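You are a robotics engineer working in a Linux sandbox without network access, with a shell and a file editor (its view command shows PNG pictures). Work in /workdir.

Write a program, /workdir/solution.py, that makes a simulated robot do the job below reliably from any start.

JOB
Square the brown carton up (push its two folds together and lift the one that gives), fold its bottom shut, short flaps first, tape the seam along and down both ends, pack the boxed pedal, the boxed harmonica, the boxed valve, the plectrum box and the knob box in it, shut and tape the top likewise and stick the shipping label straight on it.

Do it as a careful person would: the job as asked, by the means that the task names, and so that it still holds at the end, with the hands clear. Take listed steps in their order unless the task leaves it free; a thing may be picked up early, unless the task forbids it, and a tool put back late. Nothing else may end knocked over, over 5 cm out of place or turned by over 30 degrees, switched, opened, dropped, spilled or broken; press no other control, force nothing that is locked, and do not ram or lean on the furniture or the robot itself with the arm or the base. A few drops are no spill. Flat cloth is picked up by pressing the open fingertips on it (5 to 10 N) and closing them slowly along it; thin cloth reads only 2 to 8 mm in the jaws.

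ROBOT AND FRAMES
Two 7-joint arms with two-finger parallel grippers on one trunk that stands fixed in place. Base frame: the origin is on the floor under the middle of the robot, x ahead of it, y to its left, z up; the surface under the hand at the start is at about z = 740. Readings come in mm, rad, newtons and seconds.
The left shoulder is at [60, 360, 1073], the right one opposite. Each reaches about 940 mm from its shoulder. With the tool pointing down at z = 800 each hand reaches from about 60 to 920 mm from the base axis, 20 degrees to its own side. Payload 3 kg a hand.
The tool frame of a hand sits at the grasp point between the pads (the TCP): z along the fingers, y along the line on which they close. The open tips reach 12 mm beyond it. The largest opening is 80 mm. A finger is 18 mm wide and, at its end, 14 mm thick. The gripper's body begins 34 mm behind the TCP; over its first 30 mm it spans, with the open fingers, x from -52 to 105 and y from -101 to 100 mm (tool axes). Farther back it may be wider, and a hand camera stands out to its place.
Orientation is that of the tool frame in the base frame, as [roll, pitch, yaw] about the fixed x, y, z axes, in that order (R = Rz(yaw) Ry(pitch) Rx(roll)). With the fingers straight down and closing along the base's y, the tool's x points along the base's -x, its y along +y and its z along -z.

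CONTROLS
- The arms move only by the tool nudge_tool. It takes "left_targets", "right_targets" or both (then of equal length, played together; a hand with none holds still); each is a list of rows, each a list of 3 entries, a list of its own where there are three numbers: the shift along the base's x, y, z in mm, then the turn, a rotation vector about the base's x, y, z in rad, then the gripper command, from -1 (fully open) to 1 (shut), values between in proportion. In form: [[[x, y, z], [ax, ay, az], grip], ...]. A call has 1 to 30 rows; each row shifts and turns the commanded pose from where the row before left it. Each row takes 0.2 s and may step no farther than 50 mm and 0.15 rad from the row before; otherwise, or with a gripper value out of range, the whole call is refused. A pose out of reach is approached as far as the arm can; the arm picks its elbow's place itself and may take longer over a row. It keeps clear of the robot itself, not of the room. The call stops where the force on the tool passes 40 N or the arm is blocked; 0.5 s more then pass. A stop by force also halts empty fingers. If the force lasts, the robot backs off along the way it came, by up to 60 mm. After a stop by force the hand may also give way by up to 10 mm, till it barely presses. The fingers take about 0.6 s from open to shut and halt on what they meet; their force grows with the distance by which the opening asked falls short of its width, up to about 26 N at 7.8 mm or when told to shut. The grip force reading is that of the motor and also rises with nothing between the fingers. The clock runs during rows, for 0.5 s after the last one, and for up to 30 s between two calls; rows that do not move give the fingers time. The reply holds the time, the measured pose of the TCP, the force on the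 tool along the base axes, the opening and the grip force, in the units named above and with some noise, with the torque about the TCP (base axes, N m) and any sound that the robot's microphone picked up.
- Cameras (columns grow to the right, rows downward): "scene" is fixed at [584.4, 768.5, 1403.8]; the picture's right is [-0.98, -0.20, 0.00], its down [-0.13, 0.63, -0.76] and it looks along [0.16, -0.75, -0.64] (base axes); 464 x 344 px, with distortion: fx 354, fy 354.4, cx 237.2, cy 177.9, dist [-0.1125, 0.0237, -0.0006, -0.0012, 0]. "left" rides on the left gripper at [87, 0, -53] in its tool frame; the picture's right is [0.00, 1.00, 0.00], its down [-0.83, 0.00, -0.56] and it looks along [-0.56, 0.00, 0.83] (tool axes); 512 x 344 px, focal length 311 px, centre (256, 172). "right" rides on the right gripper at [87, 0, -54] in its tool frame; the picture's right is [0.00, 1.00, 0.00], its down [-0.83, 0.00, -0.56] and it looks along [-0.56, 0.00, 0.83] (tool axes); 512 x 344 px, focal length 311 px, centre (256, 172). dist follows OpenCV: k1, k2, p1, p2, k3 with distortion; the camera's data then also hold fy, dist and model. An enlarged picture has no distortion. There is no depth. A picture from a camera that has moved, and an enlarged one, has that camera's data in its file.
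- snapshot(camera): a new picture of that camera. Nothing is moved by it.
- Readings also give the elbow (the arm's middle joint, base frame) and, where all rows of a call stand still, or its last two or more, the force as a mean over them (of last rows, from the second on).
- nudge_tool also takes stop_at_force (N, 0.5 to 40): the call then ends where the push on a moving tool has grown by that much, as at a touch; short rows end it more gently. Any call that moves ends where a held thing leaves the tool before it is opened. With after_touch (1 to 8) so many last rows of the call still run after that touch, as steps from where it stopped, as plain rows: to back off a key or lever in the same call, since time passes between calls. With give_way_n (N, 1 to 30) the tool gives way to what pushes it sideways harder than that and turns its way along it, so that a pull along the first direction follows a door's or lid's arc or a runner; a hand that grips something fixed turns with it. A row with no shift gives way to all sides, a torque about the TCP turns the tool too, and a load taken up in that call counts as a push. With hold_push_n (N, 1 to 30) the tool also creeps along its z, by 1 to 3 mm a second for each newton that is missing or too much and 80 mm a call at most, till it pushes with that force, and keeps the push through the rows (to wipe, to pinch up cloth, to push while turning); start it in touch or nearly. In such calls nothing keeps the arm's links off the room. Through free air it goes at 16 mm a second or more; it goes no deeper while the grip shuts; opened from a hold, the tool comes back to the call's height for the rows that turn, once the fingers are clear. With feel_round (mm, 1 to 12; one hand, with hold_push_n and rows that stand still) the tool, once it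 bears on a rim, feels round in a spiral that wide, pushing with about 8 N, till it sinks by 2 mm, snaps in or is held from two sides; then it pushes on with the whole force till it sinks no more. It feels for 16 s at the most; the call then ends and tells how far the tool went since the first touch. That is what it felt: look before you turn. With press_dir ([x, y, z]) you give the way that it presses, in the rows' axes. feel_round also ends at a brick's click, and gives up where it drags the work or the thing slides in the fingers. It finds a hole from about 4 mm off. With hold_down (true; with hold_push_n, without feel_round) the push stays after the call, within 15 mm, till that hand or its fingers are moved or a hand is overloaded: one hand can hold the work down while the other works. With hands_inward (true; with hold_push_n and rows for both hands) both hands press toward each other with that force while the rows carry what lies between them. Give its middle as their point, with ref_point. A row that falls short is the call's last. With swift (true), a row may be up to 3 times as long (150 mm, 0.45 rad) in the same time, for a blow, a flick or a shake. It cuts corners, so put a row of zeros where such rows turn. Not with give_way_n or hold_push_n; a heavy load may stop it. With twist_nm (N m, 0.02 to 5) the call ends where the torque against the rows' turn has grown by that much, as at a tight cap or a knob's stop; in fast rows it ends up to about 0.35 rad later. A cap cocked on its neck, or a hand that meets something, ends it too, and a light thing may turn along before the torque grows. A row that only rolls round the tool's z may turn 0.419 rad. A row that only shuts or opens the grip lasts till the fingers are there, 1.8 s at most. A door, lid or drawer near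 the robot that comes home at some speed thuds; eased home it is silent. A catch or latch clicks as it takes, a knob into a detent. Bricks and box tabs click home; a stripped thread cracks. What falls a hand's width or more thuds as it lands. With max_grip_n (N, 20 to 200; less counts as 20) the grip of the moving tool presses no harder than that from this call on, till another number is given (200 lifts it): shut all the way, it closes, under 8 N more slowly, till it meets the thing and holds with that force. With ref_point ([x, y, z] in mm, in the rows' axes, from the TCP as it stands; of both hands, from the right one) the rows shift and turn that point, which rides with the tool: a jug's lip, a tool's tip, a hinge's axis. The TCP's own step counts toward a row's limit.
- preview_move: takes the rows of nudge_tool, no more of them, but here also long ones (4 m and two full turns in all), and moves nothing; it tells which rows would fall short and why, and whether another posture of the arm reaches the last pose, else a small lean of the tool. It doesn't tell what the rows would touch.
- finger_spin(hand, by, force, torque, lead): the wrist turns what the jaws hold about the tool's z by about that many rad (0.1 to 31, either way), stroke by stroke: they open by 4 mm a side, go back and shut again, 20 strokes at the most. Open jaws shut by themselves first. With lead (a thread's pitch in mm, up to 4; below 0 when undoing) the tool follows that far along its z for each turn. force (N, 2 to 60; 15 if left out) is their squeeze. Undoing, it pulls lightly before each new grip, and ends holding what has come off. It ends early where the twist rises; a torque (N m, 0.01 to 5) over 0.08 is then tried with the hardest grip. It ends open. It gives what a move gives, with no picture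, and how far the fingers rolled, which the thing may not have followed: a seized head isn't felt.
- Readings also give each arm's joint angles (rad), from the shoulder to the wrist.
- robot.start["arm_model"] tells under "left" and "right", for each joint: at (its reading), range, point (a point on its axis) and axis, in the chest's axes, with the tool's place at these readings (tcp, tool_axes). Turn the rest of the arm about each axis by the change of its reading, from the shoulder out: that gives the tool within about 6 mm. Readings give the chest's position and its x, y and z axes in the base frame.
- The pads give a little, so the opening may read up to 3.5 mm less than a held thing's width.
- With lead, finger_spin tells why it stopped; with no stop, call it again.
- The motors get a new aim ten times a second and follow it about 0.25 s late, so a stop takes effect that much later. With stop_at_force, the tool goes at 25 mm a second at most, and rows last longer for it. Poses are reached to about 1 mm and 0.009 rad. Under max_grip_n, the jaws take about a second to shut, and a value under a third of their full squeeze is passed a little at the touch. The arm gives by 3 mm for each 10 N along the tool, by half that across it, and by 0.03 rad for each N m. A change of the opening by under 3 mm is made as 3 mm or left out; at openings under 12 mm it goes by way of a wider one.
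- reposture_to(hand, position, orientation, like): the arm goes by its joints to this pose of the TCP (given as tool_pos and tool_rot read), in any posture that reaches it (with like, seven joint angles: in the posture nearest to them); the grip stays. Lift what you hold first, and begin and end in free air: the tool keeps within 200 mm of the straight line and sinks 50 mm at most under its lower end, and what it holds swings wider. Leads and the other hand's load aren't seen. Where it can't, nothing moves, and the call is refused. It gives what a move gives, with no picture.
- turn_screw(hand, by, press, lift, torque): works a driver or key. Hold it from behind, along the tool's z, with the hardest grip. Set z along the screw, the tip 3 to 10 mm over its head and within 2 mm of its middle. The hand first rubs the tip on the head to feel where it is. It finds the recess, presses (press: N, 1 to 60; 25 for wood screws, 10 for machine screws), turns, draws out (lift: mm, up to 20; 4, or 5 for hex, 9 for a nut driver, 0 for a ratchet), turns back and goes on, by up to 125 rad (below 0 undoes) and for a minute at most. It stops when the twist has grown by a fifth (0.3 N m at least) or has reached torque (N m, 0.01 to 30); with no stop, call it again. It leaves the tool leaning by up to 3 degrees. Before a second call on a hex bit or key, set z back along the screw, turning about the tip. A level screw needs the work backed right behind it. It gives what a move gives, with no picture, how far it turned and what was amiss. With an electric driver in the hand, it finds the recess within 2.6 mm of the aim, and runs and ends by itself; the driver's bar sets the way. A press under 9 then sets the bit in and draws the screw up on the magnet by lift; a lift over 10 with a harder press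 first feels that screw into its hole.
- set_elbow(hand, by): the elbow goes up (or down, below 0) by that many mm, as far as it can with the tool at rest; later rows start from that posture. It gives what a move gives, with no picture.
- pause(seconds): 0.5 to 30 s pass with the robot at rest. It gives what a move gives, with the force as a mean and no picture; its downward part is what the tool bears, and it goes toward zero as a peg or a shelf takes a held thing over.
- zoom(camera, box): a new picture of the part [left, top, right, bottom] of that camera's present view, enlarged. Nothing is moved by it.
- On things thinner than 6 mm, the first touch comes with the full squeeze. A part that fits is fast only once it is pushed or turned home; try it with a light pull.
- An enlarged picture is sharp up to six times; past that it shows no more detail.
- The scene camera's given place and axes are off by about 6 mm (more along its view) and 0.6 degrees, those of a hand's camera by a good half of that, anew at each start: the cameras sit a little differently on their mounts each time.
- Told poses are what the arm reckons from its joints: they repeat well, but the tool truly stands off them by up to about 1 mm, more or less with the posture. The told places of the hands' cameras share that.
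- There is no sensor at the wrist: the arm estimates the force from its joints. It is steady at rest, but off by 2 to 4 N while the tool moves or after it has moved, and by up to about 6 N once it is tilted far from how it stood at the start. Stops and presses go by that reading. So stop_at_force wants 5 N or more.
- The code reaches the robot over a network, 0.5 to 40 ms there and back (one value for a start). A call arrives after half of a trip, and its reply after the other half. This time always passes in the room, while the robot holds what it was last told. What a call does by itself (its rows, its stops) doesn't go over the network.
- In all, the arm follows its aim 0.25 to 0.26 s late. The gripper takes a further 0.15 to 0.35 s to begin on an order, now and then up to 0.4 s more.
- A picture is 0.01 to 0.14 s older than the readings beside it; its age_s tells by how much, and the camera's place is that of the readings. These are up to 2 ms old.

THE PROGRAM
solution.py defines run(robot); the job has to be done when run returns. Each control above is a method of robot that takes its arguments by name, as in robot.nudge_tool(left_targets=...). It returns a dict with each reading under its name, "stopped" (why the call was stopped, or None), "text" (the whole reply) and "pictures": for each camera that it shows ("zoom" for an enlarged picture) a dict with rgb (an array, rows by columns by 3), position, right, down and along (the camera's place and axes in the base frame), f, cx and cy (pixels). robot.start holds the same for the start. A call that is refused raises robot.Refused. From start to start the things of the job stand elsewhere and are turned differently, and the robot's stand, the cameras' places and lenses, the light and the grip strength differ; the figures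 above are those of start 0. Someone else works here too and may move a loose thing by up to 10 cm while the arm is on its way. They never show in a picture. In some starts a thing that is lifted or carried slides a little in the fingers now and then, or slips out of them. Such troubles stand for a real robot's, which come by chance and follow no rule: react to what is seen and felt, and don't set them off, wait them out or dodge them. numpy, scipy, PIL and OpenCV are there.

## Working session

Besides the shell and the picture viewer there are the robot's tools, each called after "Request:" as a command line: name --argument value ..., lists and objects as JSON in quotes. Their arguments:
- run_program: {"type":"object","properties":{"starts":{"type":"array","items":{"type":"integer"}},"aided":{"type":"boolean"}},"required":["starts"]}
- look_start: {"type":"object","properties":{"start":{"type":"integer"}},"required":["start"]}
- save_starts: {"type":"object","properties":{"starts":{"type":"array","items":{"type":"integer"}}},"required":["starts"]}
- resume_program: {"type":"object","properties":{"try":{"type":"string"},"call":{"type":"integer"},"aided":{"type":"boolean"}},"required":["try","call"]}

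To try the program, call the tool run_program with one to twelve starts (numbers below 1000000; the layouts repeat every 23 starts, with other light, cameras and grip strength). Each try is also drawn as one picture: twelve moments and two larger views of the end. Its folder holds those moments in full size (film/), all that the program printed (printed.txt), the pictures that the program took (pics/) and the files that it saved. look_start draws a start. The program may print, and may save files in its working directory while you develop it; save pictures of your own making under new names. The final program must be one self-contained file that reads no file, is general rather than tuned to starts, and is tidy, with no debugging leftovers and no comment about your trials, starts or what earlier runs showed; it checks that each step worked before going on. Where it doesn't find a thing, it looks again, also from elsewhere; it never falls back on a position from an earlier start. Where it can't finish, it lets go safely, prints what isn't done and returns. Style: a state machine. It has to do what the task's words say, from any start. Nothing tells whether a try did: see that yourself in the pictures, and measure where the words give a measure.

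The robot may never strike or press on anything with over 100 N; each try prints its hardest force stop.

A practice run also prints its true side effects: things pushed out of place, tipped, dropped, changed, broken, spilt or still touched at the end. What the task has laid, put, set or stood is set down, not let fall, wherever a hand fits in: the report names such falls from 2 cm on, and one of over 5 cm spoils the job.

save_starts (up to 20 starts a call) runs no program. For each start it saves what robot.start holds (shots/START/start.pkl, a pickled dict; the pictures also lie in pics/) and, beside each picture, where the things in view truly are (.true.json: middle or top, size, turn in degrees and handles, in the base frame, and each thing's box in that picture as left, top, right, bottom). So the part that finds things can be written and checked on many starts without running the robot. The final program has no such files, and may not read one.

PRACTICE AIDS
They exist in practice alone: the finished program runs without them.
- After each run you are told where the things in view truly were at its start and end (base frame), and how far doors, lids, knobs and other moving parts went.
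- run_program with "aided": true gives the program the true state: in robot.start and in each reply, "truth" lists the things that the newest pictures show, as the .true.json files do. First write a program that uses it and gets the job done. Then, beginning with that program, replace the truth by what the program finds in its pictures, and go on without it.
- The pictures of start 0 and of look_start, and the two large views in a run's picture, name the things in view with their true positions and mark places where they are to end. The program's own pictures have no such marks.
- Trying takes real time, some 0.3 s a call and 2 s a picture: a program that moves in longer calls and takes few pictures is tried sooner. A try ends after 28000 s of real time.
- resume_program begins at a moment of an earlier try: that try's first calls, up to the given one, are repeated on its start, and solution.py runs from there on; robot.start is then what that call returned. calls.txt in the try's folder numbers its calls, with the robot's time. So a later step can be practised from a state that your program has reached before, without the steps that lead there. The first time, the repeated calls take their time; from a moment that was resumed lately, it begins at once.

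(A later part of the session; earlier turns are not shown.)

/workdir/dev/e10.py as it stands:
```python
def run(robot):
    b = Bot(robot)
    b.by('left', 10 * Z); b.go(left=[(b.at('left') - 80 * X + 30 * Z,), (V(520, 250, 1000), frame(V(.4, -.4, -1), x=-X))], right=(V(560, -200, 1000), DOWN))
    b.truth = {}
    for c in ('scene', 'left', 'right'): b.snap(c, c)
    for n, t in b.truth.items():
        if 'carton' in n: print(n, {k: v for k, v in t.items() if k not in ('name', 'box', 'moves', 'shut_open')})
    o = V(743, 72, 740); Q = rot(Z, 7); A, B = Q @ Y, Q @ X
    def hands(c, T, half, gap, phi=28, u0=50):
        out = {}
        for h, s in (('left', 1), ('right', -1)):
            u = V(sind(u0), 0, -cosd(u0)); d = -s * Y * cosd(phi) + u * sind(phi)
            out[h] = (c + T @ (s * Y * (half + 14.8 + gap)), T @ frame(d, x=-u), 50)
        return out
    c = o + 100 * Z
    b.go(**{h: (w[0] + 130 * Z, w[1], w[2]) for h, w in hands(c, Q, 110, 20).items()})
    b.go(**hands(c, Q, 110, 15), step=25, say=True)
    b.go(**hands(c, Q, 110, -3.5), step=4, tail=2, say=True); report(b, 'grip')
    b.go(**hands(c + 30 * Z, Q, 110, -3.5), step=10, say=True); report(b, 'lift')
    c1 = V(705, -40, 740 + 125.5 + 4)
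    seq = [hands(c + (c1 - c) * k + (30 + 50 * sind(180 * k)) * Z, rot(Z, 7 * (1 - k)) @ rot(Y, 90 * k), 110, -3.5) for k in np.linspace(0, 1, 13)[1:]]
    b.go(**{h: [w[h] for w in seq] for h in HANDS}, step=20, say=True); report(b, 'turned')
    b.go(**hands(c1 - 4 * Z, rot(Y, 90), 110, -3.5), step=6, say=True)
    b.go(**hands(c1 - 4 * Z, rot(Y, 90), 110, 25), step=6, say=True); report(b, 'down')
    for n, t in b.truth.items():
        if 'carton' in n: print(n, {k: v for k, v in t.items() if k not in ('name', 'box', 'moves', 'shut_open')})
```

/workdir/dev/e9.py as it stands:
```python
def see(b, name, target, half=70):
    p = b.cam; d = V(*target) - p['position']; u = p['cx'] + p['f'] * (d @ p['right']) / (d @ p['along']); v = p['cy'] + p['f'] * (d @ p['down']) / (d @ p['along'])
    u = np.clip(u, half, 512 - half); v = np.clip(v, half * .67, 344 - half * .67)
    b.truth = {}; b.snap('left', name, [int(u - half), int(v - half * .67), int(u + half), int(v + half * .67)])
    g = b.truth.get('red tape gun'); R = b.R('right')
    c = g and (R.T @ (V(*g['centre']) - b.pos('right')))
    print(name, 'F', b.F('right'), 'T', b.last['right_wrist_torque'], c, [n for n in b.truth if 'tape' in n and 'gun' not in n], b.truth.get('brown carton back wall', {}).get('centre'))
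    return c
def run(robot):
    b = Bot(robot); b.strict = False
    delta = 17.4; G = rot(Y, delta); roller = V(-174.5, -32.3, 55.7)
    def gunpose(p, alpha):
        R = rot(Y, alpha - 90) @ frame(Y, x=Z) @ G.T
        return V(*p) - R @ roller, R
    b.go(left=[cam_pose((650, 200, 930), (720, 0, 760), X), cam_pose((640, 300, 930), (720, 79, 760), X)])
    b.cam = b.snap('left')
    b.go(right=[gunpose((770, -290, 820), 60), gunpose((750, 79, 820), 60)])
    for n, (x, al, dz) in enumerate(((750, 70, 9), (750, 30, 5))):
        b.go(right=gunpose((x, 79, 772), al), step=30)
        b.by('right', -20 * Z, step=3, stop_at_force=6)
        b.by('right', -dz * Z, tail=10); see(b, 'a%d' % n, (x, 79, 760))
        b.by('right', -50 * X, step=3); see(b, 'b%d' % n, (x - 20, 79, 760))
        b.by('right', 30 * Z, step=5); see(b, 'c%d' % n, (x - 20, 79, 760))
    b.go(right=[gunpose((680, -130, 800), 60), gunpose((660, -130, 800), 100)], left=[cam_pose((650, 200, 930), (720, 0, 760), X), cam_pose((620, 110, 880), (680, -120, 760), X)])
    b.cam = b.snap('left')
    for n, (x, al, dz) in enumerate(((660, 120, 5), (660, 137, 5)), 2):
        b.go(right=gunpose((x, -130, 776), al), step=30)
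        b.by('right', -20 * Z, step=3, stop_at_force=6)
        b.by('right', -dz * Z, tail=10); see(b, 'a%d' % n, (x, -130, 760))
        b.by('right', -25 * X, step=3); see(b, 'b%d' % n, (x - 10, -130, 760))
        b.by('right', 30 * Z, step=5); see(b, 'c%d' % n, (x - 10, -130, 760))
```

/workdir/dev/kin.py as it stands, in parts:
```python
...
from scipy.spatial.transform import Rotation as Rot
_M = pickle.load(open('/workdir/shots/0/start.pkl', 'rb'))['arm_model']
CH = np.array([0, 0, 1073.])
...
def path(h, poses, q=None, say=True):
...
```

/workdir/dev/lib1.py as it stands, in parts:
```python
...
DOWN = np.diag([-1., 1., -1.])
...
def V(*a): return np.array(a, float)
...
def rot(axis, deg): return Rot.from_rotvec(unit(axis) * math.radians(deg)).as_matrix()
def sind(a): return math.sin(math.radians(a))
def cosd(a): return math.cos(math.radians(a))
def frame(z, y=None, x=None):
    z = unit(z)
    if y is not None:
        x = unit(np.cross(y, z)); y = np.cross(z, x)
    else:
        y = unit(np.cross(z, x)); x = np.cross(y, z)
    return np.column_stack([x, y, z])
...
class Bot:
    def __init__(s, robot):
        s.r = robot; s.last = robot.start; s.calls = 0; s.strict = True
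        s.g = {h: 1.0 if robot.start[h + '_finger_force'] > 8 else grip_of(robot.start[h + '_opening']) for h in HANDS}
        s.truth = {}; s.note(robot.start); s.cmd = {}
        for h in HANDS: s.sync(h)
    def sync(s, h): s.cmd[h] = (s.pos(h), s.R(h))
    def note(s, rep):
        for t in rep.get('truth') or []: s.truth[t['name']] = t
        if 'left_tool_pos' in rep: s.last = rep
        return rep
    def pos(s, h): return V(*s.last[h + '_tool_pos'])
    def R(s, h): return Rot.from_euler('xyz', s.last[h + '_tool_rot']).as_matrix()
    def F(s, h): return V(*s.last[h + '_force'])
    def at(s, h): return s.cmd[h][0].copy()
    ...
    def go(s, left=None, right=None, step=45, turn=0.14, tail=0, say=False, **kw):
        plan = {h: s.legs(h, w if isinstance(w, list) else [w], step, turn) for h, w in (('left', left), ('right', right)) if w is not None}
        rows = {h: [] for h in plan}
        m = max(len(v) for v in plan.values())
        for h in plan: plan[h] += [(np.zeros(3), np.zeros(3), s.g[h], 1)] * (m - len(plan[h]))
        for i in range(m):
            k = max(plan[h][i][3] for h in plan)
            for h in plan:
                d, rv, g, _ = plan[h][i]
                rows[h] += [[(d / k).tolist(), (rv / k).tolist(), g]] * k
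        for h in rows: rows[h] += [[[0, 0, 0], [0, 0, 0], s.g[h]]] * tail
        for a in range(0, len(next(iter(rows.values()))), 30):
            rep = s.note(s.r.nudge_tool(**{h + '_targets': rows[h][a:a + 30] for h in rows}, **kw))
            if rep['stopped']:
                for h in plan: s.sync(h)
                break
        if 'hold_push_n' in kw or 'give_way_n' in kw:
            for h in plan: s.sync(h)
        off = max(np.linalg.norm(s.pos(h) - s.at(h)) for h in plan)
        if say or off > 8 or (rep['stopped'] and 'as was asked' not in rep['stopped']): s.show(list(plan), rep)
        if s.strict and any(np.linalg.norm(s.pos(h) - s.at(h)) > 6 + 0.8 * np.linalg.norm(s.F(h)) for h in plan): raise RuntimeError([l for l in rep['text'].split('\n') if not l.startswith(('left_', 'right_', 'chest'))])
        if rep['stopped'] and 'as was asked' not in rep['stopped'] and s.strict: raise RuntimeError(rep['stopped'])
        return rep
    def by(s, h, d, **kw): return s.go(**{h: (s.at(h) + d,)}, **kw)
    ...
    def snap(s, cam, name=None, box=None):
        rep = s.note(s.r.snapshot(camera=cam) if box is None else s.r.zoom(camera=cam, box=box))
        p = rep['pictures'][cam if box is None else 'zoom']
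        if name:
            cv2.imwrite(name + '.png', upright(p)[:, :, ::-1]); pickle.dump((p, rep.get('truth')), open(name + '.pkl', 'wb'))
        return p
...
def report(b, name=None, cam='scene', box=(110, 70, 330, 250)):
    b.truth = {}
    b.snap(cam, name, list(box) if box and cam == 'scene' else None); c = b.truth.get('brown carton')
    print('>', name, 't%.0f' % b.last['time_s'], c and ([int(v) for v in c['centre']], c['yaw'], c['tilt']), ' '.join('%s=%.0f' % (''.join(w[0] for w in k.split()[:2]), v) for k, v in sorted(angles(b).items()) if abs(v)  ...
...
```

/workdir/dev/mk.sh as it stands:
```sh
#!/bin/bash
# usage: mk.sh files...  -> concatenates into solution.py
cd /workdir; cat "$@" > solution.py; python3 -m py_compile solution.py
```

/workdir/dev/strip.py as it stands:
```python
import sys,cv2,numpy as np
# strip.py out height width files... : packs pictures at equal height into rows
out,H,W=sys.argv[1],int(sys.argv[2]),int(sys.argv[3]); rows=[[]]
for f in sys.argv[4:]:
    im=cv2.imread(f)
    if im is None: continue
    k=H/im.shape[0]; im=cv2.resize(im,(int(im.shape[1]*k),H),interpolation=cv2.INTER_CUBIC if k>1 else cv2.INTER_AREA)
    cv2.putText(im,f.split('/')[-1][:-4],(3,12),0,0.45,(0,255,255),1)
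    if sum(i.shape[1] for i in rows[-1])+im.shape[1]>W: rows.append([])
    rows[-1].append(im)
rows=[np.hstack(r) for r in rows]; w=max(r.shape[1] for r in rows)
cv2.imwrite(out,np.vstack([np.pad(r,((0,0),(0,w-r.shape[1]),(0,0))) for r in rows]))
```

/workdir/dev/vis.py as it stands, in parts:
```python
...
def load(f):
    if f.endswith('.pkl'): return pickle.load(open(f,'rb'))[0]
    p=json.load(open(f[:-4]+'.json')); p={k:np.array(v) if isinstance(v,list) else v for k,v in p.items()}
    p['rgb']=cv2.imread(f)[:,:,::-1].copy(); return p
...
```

View /tmp/a.png

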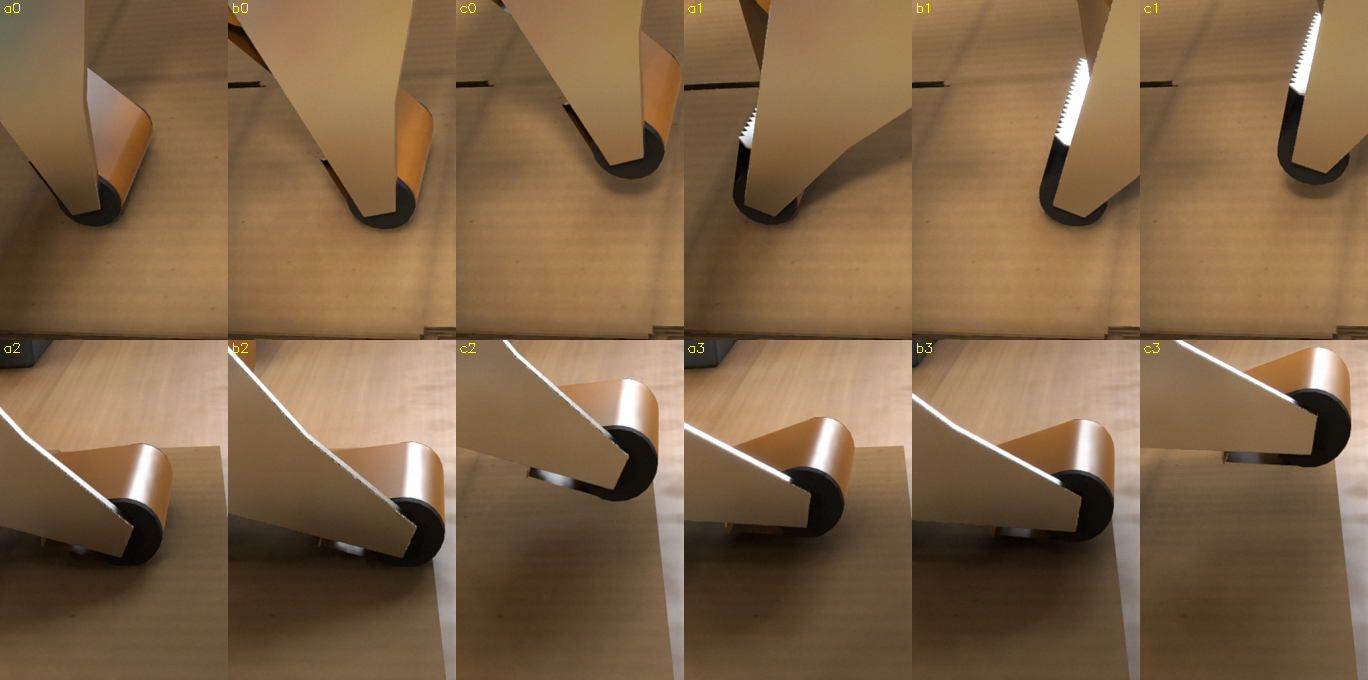

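```bash
cd /workdir && cat >> dev/lib1.py <<'EOF'
def _repost(s, h, p, R, like=(0, 0.1, 0, 2.1, 0, 0.9, 0)):
    s.note(s.r.reposture_to(hand=h, position=[float(v) for v in p], orientation=Rot.from_matrix(R).as_euler('xyz').tolist(), like=list(like))); s.sync(h)
    s.cmd[h] = (V(*p), R)
Bot.repost = _repost
def parts(b):
    for n, t in b.truth.items():
        if 'carton' in n: print(n[13:], *['%s=%s' % (k[:3], v) for k, v in t.items() if k not in ('name', 'box', 'moves', 'shut_open', 'handles')])
EOF
python3 - <<'EOF'
s=open('/workdir/dev/e10.py').read()
s=s.replace("b.by('left', 10 * Z); b.go(left=[(b.at('left') - 80 * X + 30 * Z,), (V(520, 250, 1000), frame(V(.4, -.4, -1), x=-X))], right=(V(560, -200, 1000), DOWN))",
"b.by('left', 10 * Z); b.go(left=[(b.at('left') - 80 * X + 30 * Z,), (V(500, 150, 930),)], right=(V(560, -200, 1000), DOWN)); print(b.last['left_joint angles']); b.repost('left', (520, 250, 1020), DOWN)")
s=s.replace("""    for n, t in b.truth.items():
        if 'carton' in n: print(n, {k: v for k, v in t.items() if k not in ('name', 'box', 'moves', 'shut_open')})
""","    parts(b)\n").replace("for c in ('scene', 'left', 'right'): b.snap(c, c)\n    parts(b)","")
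s=s.replace("110, ","113.5, ").replace("o = V(743, 72, 740)","o = V(743.5, 70, 740)")
open('/workdir/dev/e10.py','w').write(s)
EOF
dev/mk.sh dev/lib1.py dev/e10.py
```

```text
(no output)
```

Request:
resume_program --try "runs/011_start0" --call 44 --aided true

```text
start 0: the program crashed; ended at 112 s after 2 calls; force stops 0; side effects: none; picture: runs/023_start0/film.png
truly, at the start (base frame, mm): brown carton middle [740.0, 44.0, 742.0], turned -88.0 degrees; boxed pedal middle [875.0, 295.0, 764.0], turned -90.0 degrees; brown carton inside top [695.0, 42.0, 818.0], turned -88.0 degrees; boxed harmonica middle [795.0, 295.0, 757.0], turned -90.0 degrees; boxed valve middle [725.0, 295.0, 759.0], turned -90.0 degrees; plectrum box middle [655.0, 337.0, 756.0], turned -90.0 degrees; knob box middle [655.0, 253.0, 758.0], turned -90.0 degrees; shipping label middle [774.0, -450.0, 815.0], turned -90.0 degrees; brown carton back bottom flap middle [657.0, -109.0, 751.0], turned to 0.0 degrees (shut 90.0, open 0.0); red tape gun middle [770.0, -290.0, 769.0], turned 0.0 degrees; brown carton back wall middle [745.0, -106.0, 751.0], turned to 178.0 degrees (shut 90.0, open 0.0); brown carton back top flap middle [834.0, -103.0, 751.0], turned to 0.0 degrees (shut 90.0, open 0.0); brown carton left bottom flap middle [654.0, 76.0, 748.0], turned to 0.0 degrees (shut 90.0, open 0.0); goods board middle [765.0, 295.0, 744.0], turned -90.0 degrees; brown carton front bottom flap middle [651.0, 40.0, 742.0], turned to 0.0 degrees (shut 90.0, open 0.0); label feeder middle [800.0, -450.0, 777.0], turned -90.0 degrees
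truly, at the end (base frame, mm): brown carton middle [743.0, 72.0, 742.0], turned -83.0 degrees; boxed pedal middle [875.0, 295.0, 764.0], turned -90.0 degrees; boxed harmonica middle [795.0, 295.0, 757.0], turned -90.0 degrees; boxed valve middle [725.0, 295.0, 759.0], turned -90.0 degrees; plectrum box middle [655.0, 337.0, 756.0], turned -90.0 degrees; knob box middle [655.0, 253.0, 758.0], turned -90.0 degrees; shipping label middle [774.0, -450.0, 815.0], turned -90.0 degrees; brown carton back bottom flap middle [655.0, 57.0, 895.0], turned to 0.0 degrees (shut 90.0, open 0.0); brown carton left bottom flap middle [646.0, 171.0, 819.0], turned to -0.0 degrees (shut 90.0, open 0.0); brown carton front bottom flap middle [655.0, 62.0, 742.0], turned to -0.0 degrees (shut 90.0, open 0.0); brown carton left wall middle [730.0, 181.0, 819.0], turned to 88.0 degrees (shut 90.0, open 0.0); brown carton back wall middle [744.0, 67.0, 895.0], turned to 92.0 degrees (shut 90.0, open 0.0); brown carton right bottom flap middle [672.0, -51.0, 818.0], turned to -0.0 degrees (shut 90.0, open 0.0); brown carton right wall middle [757.0, -41.0, 819.0], turned to 88.0 degrees (shut 90.0, open 0.0); brown carton left top flap middle [814.0, 191.0, 819.0], turned to -0.0 degrees (shut 90.0, open 0.0); brown carton back top flap middle [832.0, 78.0, 895.0], turned to 0.0 degrees (shut 90.0, open 0.0)
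truly, parts that move: brown carton back bottom flap turns from 90 (shut) to 0 (open) degrees: 0 at the start, 0 to 0 on the way, 0 at the end; brown carton back wall turns from 90 (shut) to 0 (open) degrees: 178 at the start, 92 to 178 on the way, 92 at the end; brown carton back top flap turns from 90 (shut) to 0 (open) degrees: 0 at the start, 0 to 0 on the way, 0 at the end; brown carton left bottom flap turns from 90 (shut) to 0 (open) degrees: 0 at the start, 0 to 0 on the way, -0 at the end; brown carton front bottom flap turns from 90 (shut) to 0 (open) degrees: 0 at the start, 0 to 0 on the way, -0 at the end; brown carton right bottom flap turns from 90 (shut) to 0 (open) degrees: -0 at the start, -0 to -0 on the way, -0 at the end; brown carton right wall turns from 90 (shut) to 0 (open) degrees: 88 at the start, 88 to 88 on the way, 88 at the end; brown carton right top flap turns from 90 (shut) to 0 (open) degrees: -0 at the start, -0 to -0 on the way, -0 at the end
t112 l p[502. 141. 920.] e14 F[ 2. -2. -3.] o0.0 r p[ 560. -200. 1000.] e1 F[-0. -0. -1.] o0.0 
Traceback (most recent call last):
  File "solution.py", line 104, in run
    b.by('left', 10 * Z); b.go(left=[(b.at('left') - 80 * X + 30 * Z,), (V(500, 150, 930),)], right=(V(560, -200, 1000), DOWN)); print(b.last['left_joint angles']); b.repost('left', (520, 250, 1020), DOWN)
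                          ~~~~^^^^^^^^^^^^^^^^^^^^^^^^^^^^^^^^^^^^^^^^^^^^^^^^^^^^^^^^^^^^^^^^^^^^^^^^^^^^^^^^^^^^^^^^^^^^^^^^^
  File "solution.py", line 67, in go
    if s.strict and any(np.linalg.norm(s.pos(h) - s.at(h)) > 6 + 0.8 * np.linalg.norm(s.F(h)) for h in plan): raise RuntimeError([l for l in rep['text'].split('\n') if not l.startswith(('left_', 'right_', 'chest'))])
                                                                                                              ^^^^^^^^^^^^^^^^^^^^^^^^^^^^^^^^^^^^^^^^^^^^^^^^^^^^^^^^^^^^^^^^^^^^^^^^^^^^^^^^^^^^^^^^^^^^^^^^^^^^^^^^^^
RuntimeError: ['time_s: 112.3', 'left hand out of reach, approached as far as the arm can: row 17 (row 17: joint 6 at its end (1 is at the shoulder); short by 13.0 mm and 0.0 rad)', "left joints allow a turn about the tool's z of: [5.236, -1.047]", "right joints allow a turn about the tool's z of: [1.745, -3.84]", 'stops so far: 1, the hardest at 40 N']
```

```bash
cd /workdir && cat > dev/fake.py <<'EOF'
"""dry run: python3 dev/fake.py state.pkl  -> runs solution.py on a kinematic stand-in"""
import sys, pickle, os, runpy, numpy as np
sys.path.insert(0, '/workdir/dev'); import kin
from scipy.spatial.transform import Rotation as Rot
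class Fake:
    class Refused(Exception): pass
    def __init__(s, st):
        s.start = st; s.q = {h: np.array(st[h + '_joint angles']) for h in ('left', 'right')}; s.n = 0; s.t = 0
        s.cmd = {h: kin.fk(h, s.q[h])[:2] for h in s.q}; s.open = {h: st[h + '_opening'] for h in s.q}; s.truth = st.get('truth') or []
    def rep(s, stopped=None):
        s.n += 1; r = dict(time_s=s.t, stopped=stopped, text='', truth=s.truth)
        for h in s.q:
            p, R = s.cmd[h]
            r.update({h + '_tool_pos': p.tolist(), h + '_tool_rot': Rot.from_matrix(R).as_euler('xyz').tolist(), h + '_force': [0, 0, 0], h + '_wrist_torque': [0, 0, 0], h + '_opening': s.open[h], h + '_finger_force': 0, h + '_joint angles': s.q[h].round(2).tolist()})
        return r
    def nudge_tool(s, left_targets=None, right_targets=None, **kw):
        for h, rows in (('left', left_targets), ('right', right_targets)):
            worst = None
            for d, rv, g in rows or []:
                p, R = s.cmd[h]; s.cmd[h] = (p + d, Rot.from_rotvec(rv).as_matrix() @ R); s.open[h] = 40 * (1 - g)
                s.q[h], e, a = kin.ik(h, *s.cmd[h], s.q[h]); pt = kin.fk(h, s.q[h])[3]; sw = np.linalg.norm(pt[4] - pt[0])
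                lo, hi = np.array(kin._M[h]['range']).T; m = np.minimum(s.q[h] - lo, hi - s.q[h]).min()
                bad = max(e, a, (sw - 700) / 5, (0.08 - m) * 20)
                if bad > 1 and (worst is None or bad > worst[0]): worst = (bad, 'call %d %s at %s: err %.0f mm %.0f deg SW %.0f q %s' % (s.n + 1, h, s.cmd[h][0].round(), e, a, sw, s.q[h].round(1)))
            if worst: print('!!', worst[1])
        s.t += .5 + .2 * len(left_targets or right_targets)
        return s.rep('as was asked' if 'stop_at_force' in kw else None)
    def reposture_to(s, hand, position, orientation, like=None):
        s.cmd[hand] = (np.array(position), Rot.from_euler('xyz', orientation).as_matrix())
        s.q[hand], e, a = kin.ik(hand, *s.cmd[hand], like, it=100)
        if e > 1: print('!! reposture', hand, e, a)
        return s.rep()
    def pause(s, seconds): s.t += seconds; return s.rep()
    def snapshot(s, camera, key=None):
        r = s.rep(); r['pictures'] = {key or camera: pickle.load(open('/workdir/shots/0/start.pkl', 'rb'))['pictures'][camera]}; return r
    def zoom(s, camera, box): return s.snapshot(camera, 'zoom')
if __name__ == '__main__':
    st = pickle.load(open(sys.argv[1], 'rb')); os.makedirs('/tmp/dry', exist_ok=True); os.chdir('/tmp/dry')
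    import builtins; real = builtins.print
    if len(sys.argv) < 3: builtins.print = lambda *a, **k: real(*a, **k) if a and a[0] == '!!' else None
    f = Fake(st); runpy.run_path('/workdir/solution.py')['run'](f); real('dry run ok', f.n, 'calls', round(f.t), 's')
EOF
cat > dev/tail.py <<'EOF'
_run = run
def run(robot):
    try: _run(robot)
    except RuntimeError as e: print('ERR', str(e)[:400])
    finally:
        b = Bot.me; st = {k: v for k, v in b.last.items() if k != 'pictures'}; st['truth'] = list(b.truth.values()); pickle.dump(st, open('end.pkl', 'wb'))
EOF
sed -i 's/        s.r = robot; s.last = robot.start;/        Bot.me = s; s.r = robot; s.last = robot.start;/' dev/lib1.py
cat > dev/m.sh <<'EOF'
#!/bin/bash
# m.sh exp.py [state.pkl]  : build dev solution and dry-run it
cd /workdir; cat dev/lib1.py $(ls dev/lib2.py 2>/dev/null) $1 dev/tail.py > solution.py; python3 -m py_compile solution.py && [ -n "$2" ] && python3 dev/fake.py $2 $3
exit 0
EOF
chmod +x dev/m.sh
python3 - <<'EOF'
s=open('/workdir/dev/e10.py').read()
s=s.replace("(V(500, 150, 930),)]","(V(500, 150, 930), rot(Y, -20) @ DOWN)]")
open('/workdir/dev/e10.py','w').write(s)
EOF
dev/m.sh dev/e10.py shots/0/start.pkl
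```

```text
dry run ok 14 calls 16 s
```

Request:
resume_program --try "runs/011_start0" --call 44 --aided true

```text
start 0: the program ran to its end; ended at 130 s after 14 calls; force stops 0; side effects: none; picture: runs/024_start0/film.png
truly, at the start (base frame, mm): brown carton middle [740.0, 44.0, 742.0], turned -88.0 degrees; boxed pedal middle [875.0, 295.0, 764.0], turned -90.0 degrees; brown carton inside top [695.0, 42.0, 818.0], turned -88.0 degrees; boxed harmonica middle [795.0, 295.0, 757.0], turned -90.0 degrees; boxed valve middle [725.0, 295.0, 759.0], turned -90.0 degrees; plectrum box middle [655.0, 337.0, 756.0], turned -90.0 degrees; knob box middle [655.0, 253.0, 758.0], turned -90.0 degrees; shipping label middle [774.0, -450.0, 815.0], turned -90.0 degrees; brown carton back bottom flap middle [657.0, -109.0, 751.0], turned to 0.0 degrees (shut 90.0, open 0.0); red tape gun middle [770.0, -290.0, 769.0], turned 0.0 degrees; brown carton back wall middle [745.0, -106.0, 751.0], turned to 178.0 degrees (shut 90.0, open 0.0); brown carton back top flap middle [834.0, -103.0, 751.0], turned to 0.0 degrees (shut 90.0, open 0.0); brown carton left bottom flap middle [654.0, 76.0, 748.0], turned to 0.0 degrees (shut 90.0, open 0.0); goods board middle [765.0, 295.0, 744.0], turned -90.0 degrees; brown carton front bottom flap middle [651.0, 40.0, 742.0], turned to 0.0 degrees (shut 90.0, open 0.0); label feeder middle [800.0, -450.0, 777.0], turned -90.0 degrees
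truly, at the end (base frame, mm): brown carton middle [685.0, 66.0, 742.0], turned -85.0 degrees; boxed pedal middle [875.0, 295.0, 764.0], turned -90.0 degrees; brown carton inside top [641.0, 63.0, 818.0], turned -85.0 degrees; boxed harmonica middle [795.0, 295.0, 757.0], turned -90.0 degrees; boxed valve middle [725.0, 295.0, 759.0], turned -90.0 degrees; plectrum box middle [655.0, 337.0, 756.0], turned -90.0 degrees; knob box middle [657.0, 238.0, 758.0], turned -90.0 degrees; shipping label middle [774.0, -450.0, 815.0], turned -90.0 degrees; brown carton left wall middle [680.0, 124.0, 798.0], turned to 44.8 degrees (shut 90.0, open 0.0); brown carton left top flap middle [765.0, 132.0, 798.0], turned to -1.2 degrees (shut 90.0, open 0.0); brown carton right wall middle [698.0, -98.0, 795.0], turned to 44.8 degrees (shut 90.0, open 0.0); brown carton left bottom flap middle [596.0, 117.0, 798.0], turned to -0.0 degrees (shut 90.0, open 0.0); brown carton right bottom flap middle [614.0, -104.0, 795.0], turned to 0.4 degrees (shut 90.0, open 0.0); brown carton front top flap middle [774.0, 73.0, 743.0], turned to 1.1 degrees (shut 90.0, open 0.0); brown carton right top flap middle [783.0, -91.0, 795.0], turned to -0.1 degrees (shut 90.0, open 0.0); brown carton back wall middle [694.0, -40.0, 851.0], turned to 135.2 degrees (shut 90.0, open 0.0)
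truly, parts that move: brown carton back bottom flap turns from 90 (shut) to 0 (open) degrees: 0 at the start, 0 to 0 on the way, 0 at the end; brown carton back wall turns from 90 (shut) to 0 (open) degrees: 178 at the start, 90.7 to 178 on the way, 135.2 at the end; brown carton back top flap turns from 90 (shut) to 0 (open) degrees: 0 at the start, 0 to 0 on the way, 0 at the end; brown carton left bottom flap turns from 90 (shut) to 0 (open) degrees: 0 at the start, 0 to 0 on the way, -0 at the end; brown carton front bottom flap turns from 90 (shut) to 0 (open) degrees: 0 at the start, 0 to 0 on the way, -0 at the end; brown carton right bottom flap turns from 90 (shut) to 0 (open) degrees: -0 at the start, -0 to 0.5 on the way, 0.4 at the end; brown carton right wall turns from 90 (shut) to 0 (open) degrees: 88 at the start, 23.9 to 89.3 on the way, 44.8 at the end; brown carton right top flap turns from 90 (shut) to 0 (open) degrees: -0 at the start, -0.1 to -0 on the way, -0.1 at the end
[1.56, -0.037, -1.157, 2.602, -0.618, 0.281, 0.97]
t121 l p[727. 213. 841.] e1 F[2. 1. 4.] o49.6 r p[761. -73. 840.] e1 F[-3. -1. -2.] o49.6 
t123 l p[728. 198. 840.] e4 F[0. 9. 6.] o49.6 r p[759. -58. 840.] e4 F[-1. -8. -2.] o49.6 
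> grip t123 None bw=91 lw=89 rw=89
t124 l p[728. 198. 868.] e4 F[ 2.  6. -3.] o49.6 r p[760. -58. 869.] e5 F[-3. -7. -4.] o49.6 
> lift t124 None bw=91 lw=89 rw=89
t127 l p[706.  86. 900.] e2 F[2. 5. 2.] o49.6 r p[ 704. -167.  900.] e2 F[-3. -3. -2.] o49.6 
> turned t127 ([685, 31, 770], -85.0, 14) bw=133 lt=-1 lw=47 rw=47
t128 l p[706.  86. 866.] e1 F[1. 3. 6.] o49.6 r p[ 704. -167.  865.] e2 F[-3. -3. -2.] o49.6 
t130 l p[705. 114. 865.] e1 F[ 2. -1.  1.] o49.6 r p[ 704. -194.  866.] e1 F[-3.  0. -2.] o49.6 
> down t130 ([685, 66, 742], -85.0, 0) bw=135 ft=1 lt=-1 lw=45 rw=45
 cen=[685.0, 66.0, 742.0] siz=[220.0, 101.0, 4.0] yaw=-85.0 til=0 foo=[740.0, 743.0]
inside top=[641.0, 63.0, 818.0] siz=[208.0, 138.0] yaw=-85.0
left wall cen=[680.0, 124.0, 798.0] axi=[-1.0, -0.08, 0.0] piv=[685.0, 70.0, 849.0] now=44.8
left top flap cen=[765.0, 132.0, 798.0] axi=[-0.06, 0.71, -0.7] piv=[727.0, 128.0, 798.0] now=-1.2
right wall cen=[698.0, -98.0, 795.0] axi=[-1.0, -0.08, 0.0] piv=[694.0, -43.0, 743.0] now=44.8
left bottom flap cen=[596.0, 117.0, 798.0] axi=[0.06, -0.71, 0.7] piv=[634.0, 120.0, 798.0] now=-0.0
right bottom flap cen=[614.0, -104.0, 795.0] axi=[-0.06, 0.71, -0.7] piv=[652.0, -102.0, 795.0] now=0.4
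front top flap cen=[774.0, 73.0, 743.0] axi=[0.08, -1.0, 0.0] piv=[735.0, 70.0, 742.0] now=1.1
right top flap cen=[783.0, -91.0, 795.0] axi=[0.06, -0.71, 0.7] piv=[745.0, -94.0, 795.0] now=-0.1
back wall cen=[694.0, -40.0, 851.0] axi=[-1.0, -0.08, 0.0] piv=[702.0, -149.0, 849.0] now=135.2
```

```bash
cd /workdir && python3 dev/strip.py /tmp/a.png 330 1700 runs/024_start0/{grip,lift,turned,down}.png
```

```text
(no output)
```

View /tmp/a.png

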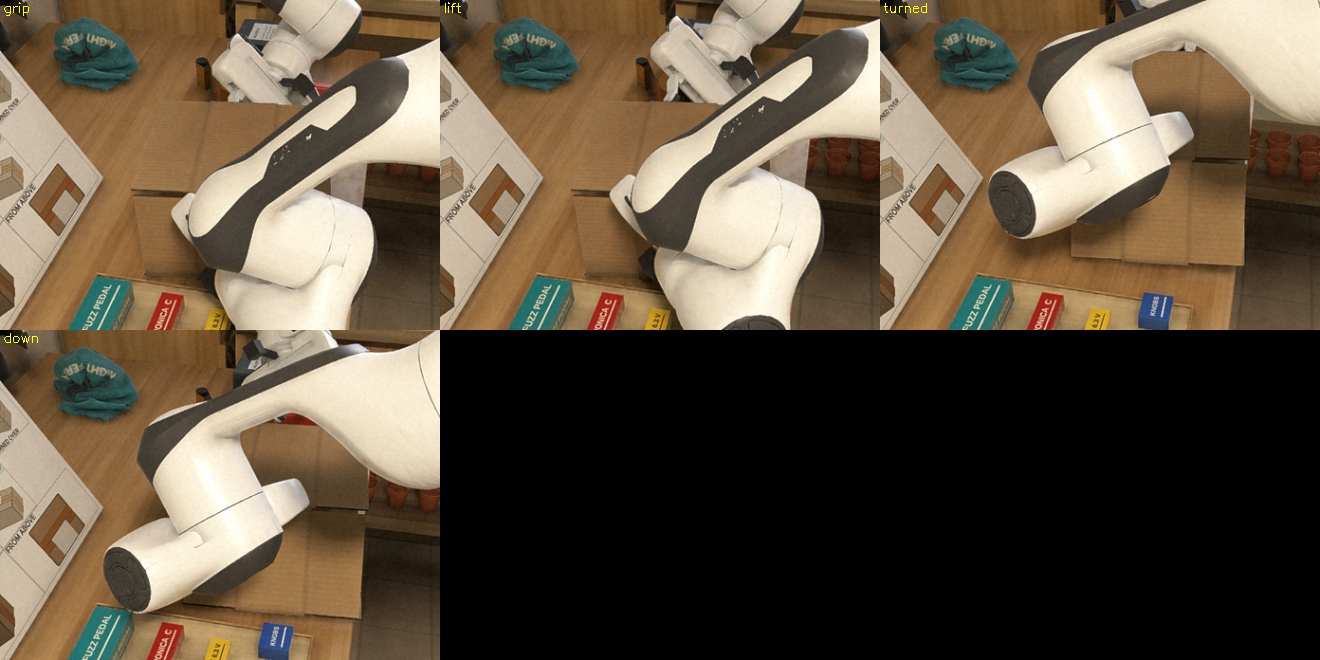

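```bash
cd /workdir && cat > dev/e10.py <<'EOF'
def run(robot):
    b = Bot(robot)
    o = V(743.5, 70, 740); Q = rot(Z, 7); A, B = Q @ Y, Q @ X
    def hands(c, T, half, gap, phi=28, u0=42):
        out = {}
        for h, s in (('left', 1), ('right', -1)):
            u = V(sind(u0), 0, -cosd(u0)); d = -s * Y * cosd(phi) + u * sind(phi)
            out[h] = (c + T @ (s * Y * (half + 14.8 + gap)), T @ frame(d, x=-u), 70)
        return out
    c = o + 110 * Z; g = -5
    b.go(**{h: (w[0] + 130 * Z, w[1], w[2]) for h, w in hands(c, Q, 113.5, 20).items()})
    b.go(**hands(c, Q, 113.5, 12), step=25, say=True)
    b.go(**hands(c, Q, 113.5, g), step=4, tail=2, say=True); report(b, 'grip')
    b.go(**hands(c + 40 * Z, Q, 113.5, g), step=10, say=True); report(b, 'lift')
    c1 = V(720, -40, 740 + 125.5 + 4); c2 = V(720, -40, 930)
    b.go(**hands(c2, np.eye(3), 113.5, g), step=10, say=True); report(b, 'mid')
    for k in range(1, 7):
        b.go(**hands(c2, rot(Y, 15 * k), 113.5, g), step=20, turn=.07, say=True); report(b, 't%d' % k)
    b.go(**hands(c1 - 4 * Z, rot(Y, 90), 113.5, g), step=6, say=True)
    b.go(**hands(c1 - 4 * Z, rot(Y, 90), 113.5, 25), step=6, say=True); report(b, 'down')
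    parts(b)
EOF
dev/m.sh dev/e10.py shots/0/start.pkl; grep -n reposture runs/024_start0/calls.txt
```

```text
dry run ok 23 calls 23 s
47:47 115.8 s reposture_to
```

Request:
resume_program --try "runs/024_start0" --call 47 --aided true

```text
start 0: the program ran to its end; ended at 140 s after 23 calls; force stops 0; side effects: order carton left top is still touched; picture: runs/025_start0/film.png
truly, at the start (base frame, mm): brown carton middle [740.0, 44.0, 742.0], turned -88.0 degrees; boxed pedal middle [875.0, 295.0, 764.0], turned -90.0 degrees; brown carton inside top [695.0, 42.0, 818.0], turned -88.0 degrees; boxed harmonica middle [795.0, 295.0, 757.0], turned -90.0 degrees; boxed valve middle [725.0, 295.0, 759.0], turned -90.0 degrees; plectrum box middle [655.0, 337.0, 756.0], turned -90.0 degrees; knob box middle [655.0, 253.0, 758.0], turned -90.0 degrees; shipping label middle [774.0, -450.0, 815.0], turned -90.0 degrees; brown carton back bottom flap middle [657.0, -109.0, 751.0], turned to 0.0 degrees (shut 90.0, open 0.0); red tape gun middle [770.0, -290.0, 769.0], turned 0.0 degrees; brown carton back wall middle [745.0, -106.0, 751.0], turned to 178.0 degrees (shut 90.0, open 0.0); brown carton back top flap middle [834.0, -103.0, 751.0], turned to 0.0 degrees (shut 90.0, open 0.0); brown carton left bottom flap middle [654.0, 76.0, 748.0], turned to 0.0 degrees (shut 90.0, open 0.0); goods board middle [765.0, 295.0, 744.0], turned -90.0 degrees; brown carton front bottom flap middle [651.0, 40.0, 742.0], turned to 0.0 degrees (shut 90.0, open 0.0); label feeder middle [800.0, -450.0, 777.0], turned -90.0 degrees
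truly, at the end (base frame, mm): brown carton middle [638.0, 66.0, 743.0], turned -59.0 degrees; boxed pedal middle [873.0, 299.0, 764.0], turned -93.0 degrees; brown carton inside top [601.0, 44.0, 820.0], turned -59.0 degrees; boxed harmonica middle [793.0, 302.0, 757.0], turned -93.0 degrees; boxed valve middle [724.0, 305.0, 759.0], turned -92.0 degrees; plectrum box middle [655.0, 350.0, 756.0], turned -92.0 degrees; knob box middle [652.0, 266.0, 758.0], turned -92.0 degrees; brown carton left top flap middle [688.0, 149.0, 783.0], turned to 0.5 degrees (shut 90.0, open 0.0); brown carton right bottom flap middle [655.0, -128.0, 784.0], turned to 1.2 degrees (shut 90.0, open 0.0); brown carton front top flap middle [715.0, 111.0, 742.0], turned to 1.2 degrees (shut 90.0, open 0.0); brown carton left wall middle [615.0, 106.0, 785.0], turned to 31.0 degrees (shut 90.0, open 0.0); brown carton back top flap middle [782.0, 1.0, 821.0], turned to 1.6 degrees (shut 90.0, open 0.0); brown carton right wall middle [728.0, -85.0, 782.0], turned to 31.0 degrees (shut 90.0, open 0.0); brown carton back bottom flap middle [629.0, -89.0, 826.0], turned to 0.1 degrees (shut 90.0, open 0.0); red tape gun middle [770.0, -290.0, 769.0], turned 0.0 degrees; brown carton back wall middle [705.0, -44.0, 824.0], turned to 149.0 degrees (shut 90.0, open 0.0)
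truly, parts that move: brown carton back bottom flap turns from 90 (shut) to 0 (open) degrees: 0 at the start, 0 to 0.1 on the way, 0.1 at the end; brown carton back wall turns from 90 (shut) to 0 (open) degrees: 178 at the start, 90.8 to 178 on the way, 149 at the end; brown carton back top flap turns from 90 (shut) to 0 (open) degrees: 0 at the start, 0 to 3.9 on the way, 1.6 at the end; brown carton left bottom flap turns from 90 (shut) to 0 (open) degrees: 0 at the start, 0 to 0 on the way, -0 at the end; brown carton front bottom flap turns from 90 (shut) to 0 (open) degrees: 0 at the start, 0 to 0.1 on the way, 0.1 at the end; brown carton right bottom flap turns from 90 (shut) to 0 (open) degrees: -0 at the start, -0 to 1.3 on the way, 1.2 at the end; brown carton right wall turns from 90 (shut) to 0 (open) degrees: 88 at the start, 30.2 to 89.2 on the way, 31 at the end; brown carton right top flap turns from 90 (shut) to 0 (open) degrees: -0 at the start, -0 to -0 on the way, -0 at the end
26. 210. 849.] e1 F[ 2.  2. -0.] o69.6 r p[760. -69. 850.] e0 F[-3. -1. -3.] o69.6 
t123 l p[728. 198. 849.] e6 F[-0. 10.  1.] o69.6 r p[760. -58. 849.] e6 F[ -2. -10.  -2.] o69.6 
> grip t123 None bw=91 lw=89 rw=89
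t124 l p[729. 198. 889.] e6 F[ 0.  8. -3.] o69.6 r p[760. -57. 889.] e5 F[-2. -8. -4.] o69.6 
> lift t124 None bw=91 lw=89 rw=89
t127 l p[720.  85. 929.] e2 F[ 0.  6. -0.] o69.6 r p[ 720. -164.  929.] e1 F[-2. -4. -4.] o69.6 
> mid t127 None bw=110 lw=70 rw=70
t128 l p[719.  85. 928.] e3 F[ 1.  5. -1.] o69.6 r p[ 719. -164.  930.] e1 F[-2. -4. -4.] o69.6 
> t1 t128 ([686, -8, 789], -83.0, 18) bw=112 lw=68 rw=68
t130 l p[719.  86. 929.] e2 F[0. 6. 0.] o69.6 r p[ 720. -165.  930.] e2 F[-3. -5. -4.] o69.8 
> t2 t130 ([664, 1, 800], -82.0, 26) bw=114 lw=66 rw=66
t131 l p[719.  84. 929.] e2 F[1. 3. 2.] o69.6 r p[ 719. -163.  929.] e1 F[-2. -1. -3.] o69.6 
> t3 t131 ([648, 3, 799], -79.0, 24) bw=114 lw=66 rb=1 rw=66
t133 l p[719.  84. 929.] e2 F[-0.  2.  2.] o69.6 r p[ 719. -163.  930.] e1 F[-3. -0. -1.] o69.6 
> t4 t133 ([670, 9, 743], -73.0, 2) bw=106 lw=74 rb=1 rw=74
t134 l p[719.  84. 929.] e1 F[1. 2. 1.] o69.6 r p[ 719. -162.  930.] e1 F[-2. -0. -2.] o69.6 
> t5 t134 ([665, 1, 742], -74.0, 0) bw=108 lw=72 rb=1 rw=72
t135 l p[719.  84. 930.] e1 F[-0.  1.  4.] o69.2 r p[ 719. -163.  930.] e1 F[-4. -0. -0.] o69.6 
> t6 t135 ([659, 2, 742], -72.0, 0) bt=4 bw=110 lw=70 rb=1 rw=70
t138 l p[720.  84. 865.] e1 F[4. 1. 3.] o69.2 r p[ 720. -163.  865.] e1 F[-3. -1. -1.] o69.6 
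t140 l p[719. 113. 864.] e1 F[ 2. -2.  2.] o69.4 r p[ 719. -193.  865.] e1 F[-4.  1. -1.] o69.6 
> down t140 ([638, 66, 743], -59.0, 1) bt=2 ft=1 lw=31 rb=1 rw=31
 cen=[638.0, 66.0, 743.0] siz=[220.0, 101.0, 4.0] yaw=-59.0 til=1 foo=[740.0, 746.0]
inside top=[601.0, 44.0, 820.0] siz=[208.0, 138.0] yaw=-59.0
left top flap cen=[688.0, 149.0, 783.0] axi=[-0.45, 0.73, -0.52] piv=[655.0, 130.0, 784.0] now=0.5
right bottom flap cen=[655.0, -128.0, 784.0] axi=[-0.45, 0.73, -0.52] piv=[688.0, -109.0, 783.0] now=1.2
front top flap cen=[715.0, 111.0, 742.0] axi=[0.51, -0.86, 0.0] piv=[682.0, 91.0, 742.0] now=1.2
left wall cen=[615.0, 106.0, 785.0] axi=[-0.86, -0.51, 0.02] piv=[649.0, 50.0, 822.0] now=31.0
back top flap cen=[782.0, 1.0, 821.0] axi=[-0.51, 0.86, 0.0] piv=[749.0, -18.0, 823.0] now=1.6
right wall cen=[728.0, -85.0, 782.0] axi=[-0.86, -0.51, 0.02] piv=[694.0, -29.0, 745.0] now=31.0
back bottom flap cen=[629.0, -89.0, 826.0] axi=[0.51, -0.86, 0.0] piv=[662.0, -70.0, 825.0] now=0.1
```

```bash
cd /workdir && cat > dev/e11.py <<'EOF'
def st(b, n):
    b.truth = {}; b.snap('left'); b.snap('right'); t = b.truth
    print(n, 't%.1f' % b.last['time_s'], 'Fy', b.F('left')[1], b.F('right')[1], 'z', b.pos('left')[2], b.pos('right')[2], *['%s %s %s' % (k[13:], [int(v) for v in t[k]['centre']], t[k]['now']) for k in ('brown carton left wall', 'brown carton right wall') if k in t])
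def run(robot):
    b = Bot(robot)
    o = V(743.5, 70, 740); Q = rot(Z, 7); A, B = Q @ Y, Q @ X
    def hands(c, T, half, gap, phi=28, u0=42):
        out = {}
        for h, s in (('left', 1), ('right', -1)):
            u = V(sind(u0), 0, -cosd(u0)); d = -s * Y * cosd(phi) + u * sind(phi)
            out[h] = (c + T @ (s * Y * (half + 14.8 + gap)), T @ frame(d, x=-u), 70)
        return out
    c = o + 110 * Z; g = -5
    b.go(**{h: (w[0] + 130 * Z, w[1], w[2]) for h, w in hands(c, Q, 113.5, 20).items()})
    b.go(**hands(c, Q, 113.5, 12), step=25)
    b.go(**hands(c, Q, 113.5, g), step=4, tail=2); st(b, 'grip')
    b.go(**hands(c + 20 * Z, Q, 113.5, g), step=10); st(b, 'lift20')
    robot.pause(seconds=3); st(b, 'hold')
    for k in (40, 60, 80):
        b.go(**hands(c + k * Z, Q, 113.5, g), step=10); st(b, 'lift%d' % k)
    robot.pause(seconds=3); st(b, 'hold')
    for k in (20, 60):
        b.go(**hands(c + 80 * Z - k * A, Q, 113.5, g), step=10); st(b, 'side%d' % k)
EOF
dev/m.sh dev/e11.py shots/0/start.pkl
```

```text
dry run ok 29 calls 19 s
```

Request:
resume_program --try "runs/024_start0" --call 47 --aided true

```text
start 0: the program ran to its end; ended at 136 s after 29 calls; force stops 0; side effects: order carton right is still touched; order carton left is still touched; picture: runs/026_start0/film.png
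truly, at the start (base frame, mm): brown carton middle [740.0, 44.0, 742.0], turned -88.0 degrees; boxed pedal middle [875.0, 295.0, 764.0], turned -90.0 degrees; brown carton inside top [695.0, 42.0, 818.0], turned -88.0 degrees; boxed harmonica middle [795.0, 295.0, 757.0], turned -90.0 degrees; boxed valve middle [725.0, 295.0, 759.0], turned -90.0 degrees; plectrum box middle [655.0, 337.0, 756.0], turned -90.0 degrees; knob box middle [655.0, 253.0, 758.0], turned -90.0 degrees; shipping label middle [774.0, -450.0, 815.0], turned -90.0 degrees; brown carton back bottom flap middle [657.0, -109.0, 751.0], turned to 0.0 degrees (shut 90.0, open 0.0); red tape gun middle [770.0, -290.0, 769.0], turned 0.0 degrees; brown carton back wall middle [745.0, -106.0, 751.0], turned to 178.0 degrees (shut 90.0, open 0.0); brown carton back top flap middle [834.0, -103.0, 751.0], turned to 0.0 degrees (shut 90.0, open 0.0); brown carton left bottom flap middle [654.0, 76.0, 748.0], turned to 0.0 degrees (shut 90.0, open 0.0); goods board middle [765.0, 295.0, 744.0], turned -90.0 degrees; brown carton front bottom flap middle [651.0, 40.0, 742.0], turned to 0.0 degrees (shut 90.0, open 0.0); label feeder middle [800.0, -450.0, 777.0], turned -90.0 degrees
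truly, at the end (base frame, mm): brown carton middle [748.0, 13.0, 751.0], turned -83.0 degrees; boxed pedal middle [875.0, 295.0, 764.0], turned -90.0 degrees; boxed harmonica middle [795.0, 295.0, 757.0], turned -90.0 degrees; boxed valve middle [725.0, 295.0, 759.0], turned -90.0 degrees; plectrum box middle [655.0, 337.0, 756.0], turned -90.0 degrees; knob box middle [655.0, 253.0, 758.0], turned -90.0 degrees; brown carton left wall middle [734.0, 123.0, 828.0], turned to 89.3 degrees (shut 90.0, open 0.0); brown carton right wall middle [763.0, -98.0, 828.0], turned to 89.3 degrees (shut 90.0, open 0.0); brown carton back wall middle [750.0, 12.0, 905.0], turned to 90.7 degrees (shut 90.0, open 0.0); brown carton left top flap middle [819.0, 134.0, 827.0], turned to -0.0 degrees (shut 90.0, open 0.0); brown carton right bottom flap middle [679.0, -109.0, 829.0], turned to -0.0 degrees (shut 90.0, open 0.0); brown carton right top flap middle [847.0, -88.0, 827.0], turned to -0.0 degrees (shut 90.0, open 0.0); brown carton left bottom flap middle [650.0, 113.0, 829.0], turned to -0.0 degrees (shut 90.0, open 0.0); brown carton back top flap middle [838.0, 23.0, 904.0], turned to 0.0 degrees (shut 90.0, open 0.0); brown carton back bottom flap middle [662.0, 1.0, 906.0], turned to 0.0 degrees (shut 90.0, open 0.0); brown carton front top flap middle [836.0, 24.0, 750.0], turned to 0.1 degrees (shut 90.0, open 0.0)
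truly, parts that move: brown carton back bottom flap turns from 90 (shut) to 0 (open) degrees: 0 at the start, 0 to 0 on the way, 0 at the end; brown carton back wall turns from 90 (shut) to 0 (open) degrees: 178 at the start, 90.7 to 178 on the way, 90.7 at the end; brown carton back top flap turns from 90 (shut) to 0 (open) degrees: 0 at the start, 0 to 0 on the way, 0 at the end; brown carton left bottom flap turns from 90 (shut) to 0 (open) degrees: 0 at the start, 0 to 0 on the way, -0 at the end; brown carton front bottom flap turns from 90 (shut) to 0 (open) degrees: 0 at the start, 0 to 0 on the way, -0 at the end; brown carton right bottom flap turns from 90 (shut) to 0 (open) degrees: -0 at the start, -0 to -0 on the way, -0 at the end; brown carton right wall turns from 90 (shut) to 0 (open) degrees: 88 at the start, 88 to 89.3 on the way, 89.3 at the end; brown carton right top flap turns from 90 (shut) to 0 (open) degrees: -0 at the start, -0 to -0 on the way, -0 at the end
grip t122.4 Fy 9.6 -9.6 z 848.7 849.6 left wall [728, 182, 819] 88.9 right wall [758, -40, 819] 88.9
lift20 t123.4 Fy 9.6 -8.3 z 868.5 869.3 left wall [728, 182, 819] 89.1 right wall [758, -39, 819] 89.1
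hold t123.4 Fy 9.6 -8.3 z 868.5 869.3 left wall [728, 182, 819] 89.1 right wall [758, -39, 819] 89.1
lift40 t127.9 Fy 10.0 -8.2 z 888.3 888.7 left wall [728, 183, 819] 89.2 right wall [757, -39, 819] 89.2
lift60 t128.9 Fy 8.2 -8.3 z 908.3 908.7 left wall [728, 183, 819] 89.2 right wall [757, -39, 819] 89.2
lift80 t129.8 Fy 7.8 -7.3 z 928.2 928.9 left wall [728, 183, 828] 89.3 right wall [756, -39, 828] 89.3
hold t129.8 Fy 7.8 -7.3 z 928.2 928.9 left wall [727, 183, 828] 89.3 right wall [756, -39, 828] 89.3
side20 t134.6 Fy 9.8 -7.3 z 928.7 929.0 left wall [730, 163, 829] 89.3 right wall [758, -59, 828] 89.3
side60 t135.9 Fy 8.0 -5.7 z 927.6 929.2 left wall [734, 123, 828] 89.3 right wall [763, -98, 828] 89.3
```

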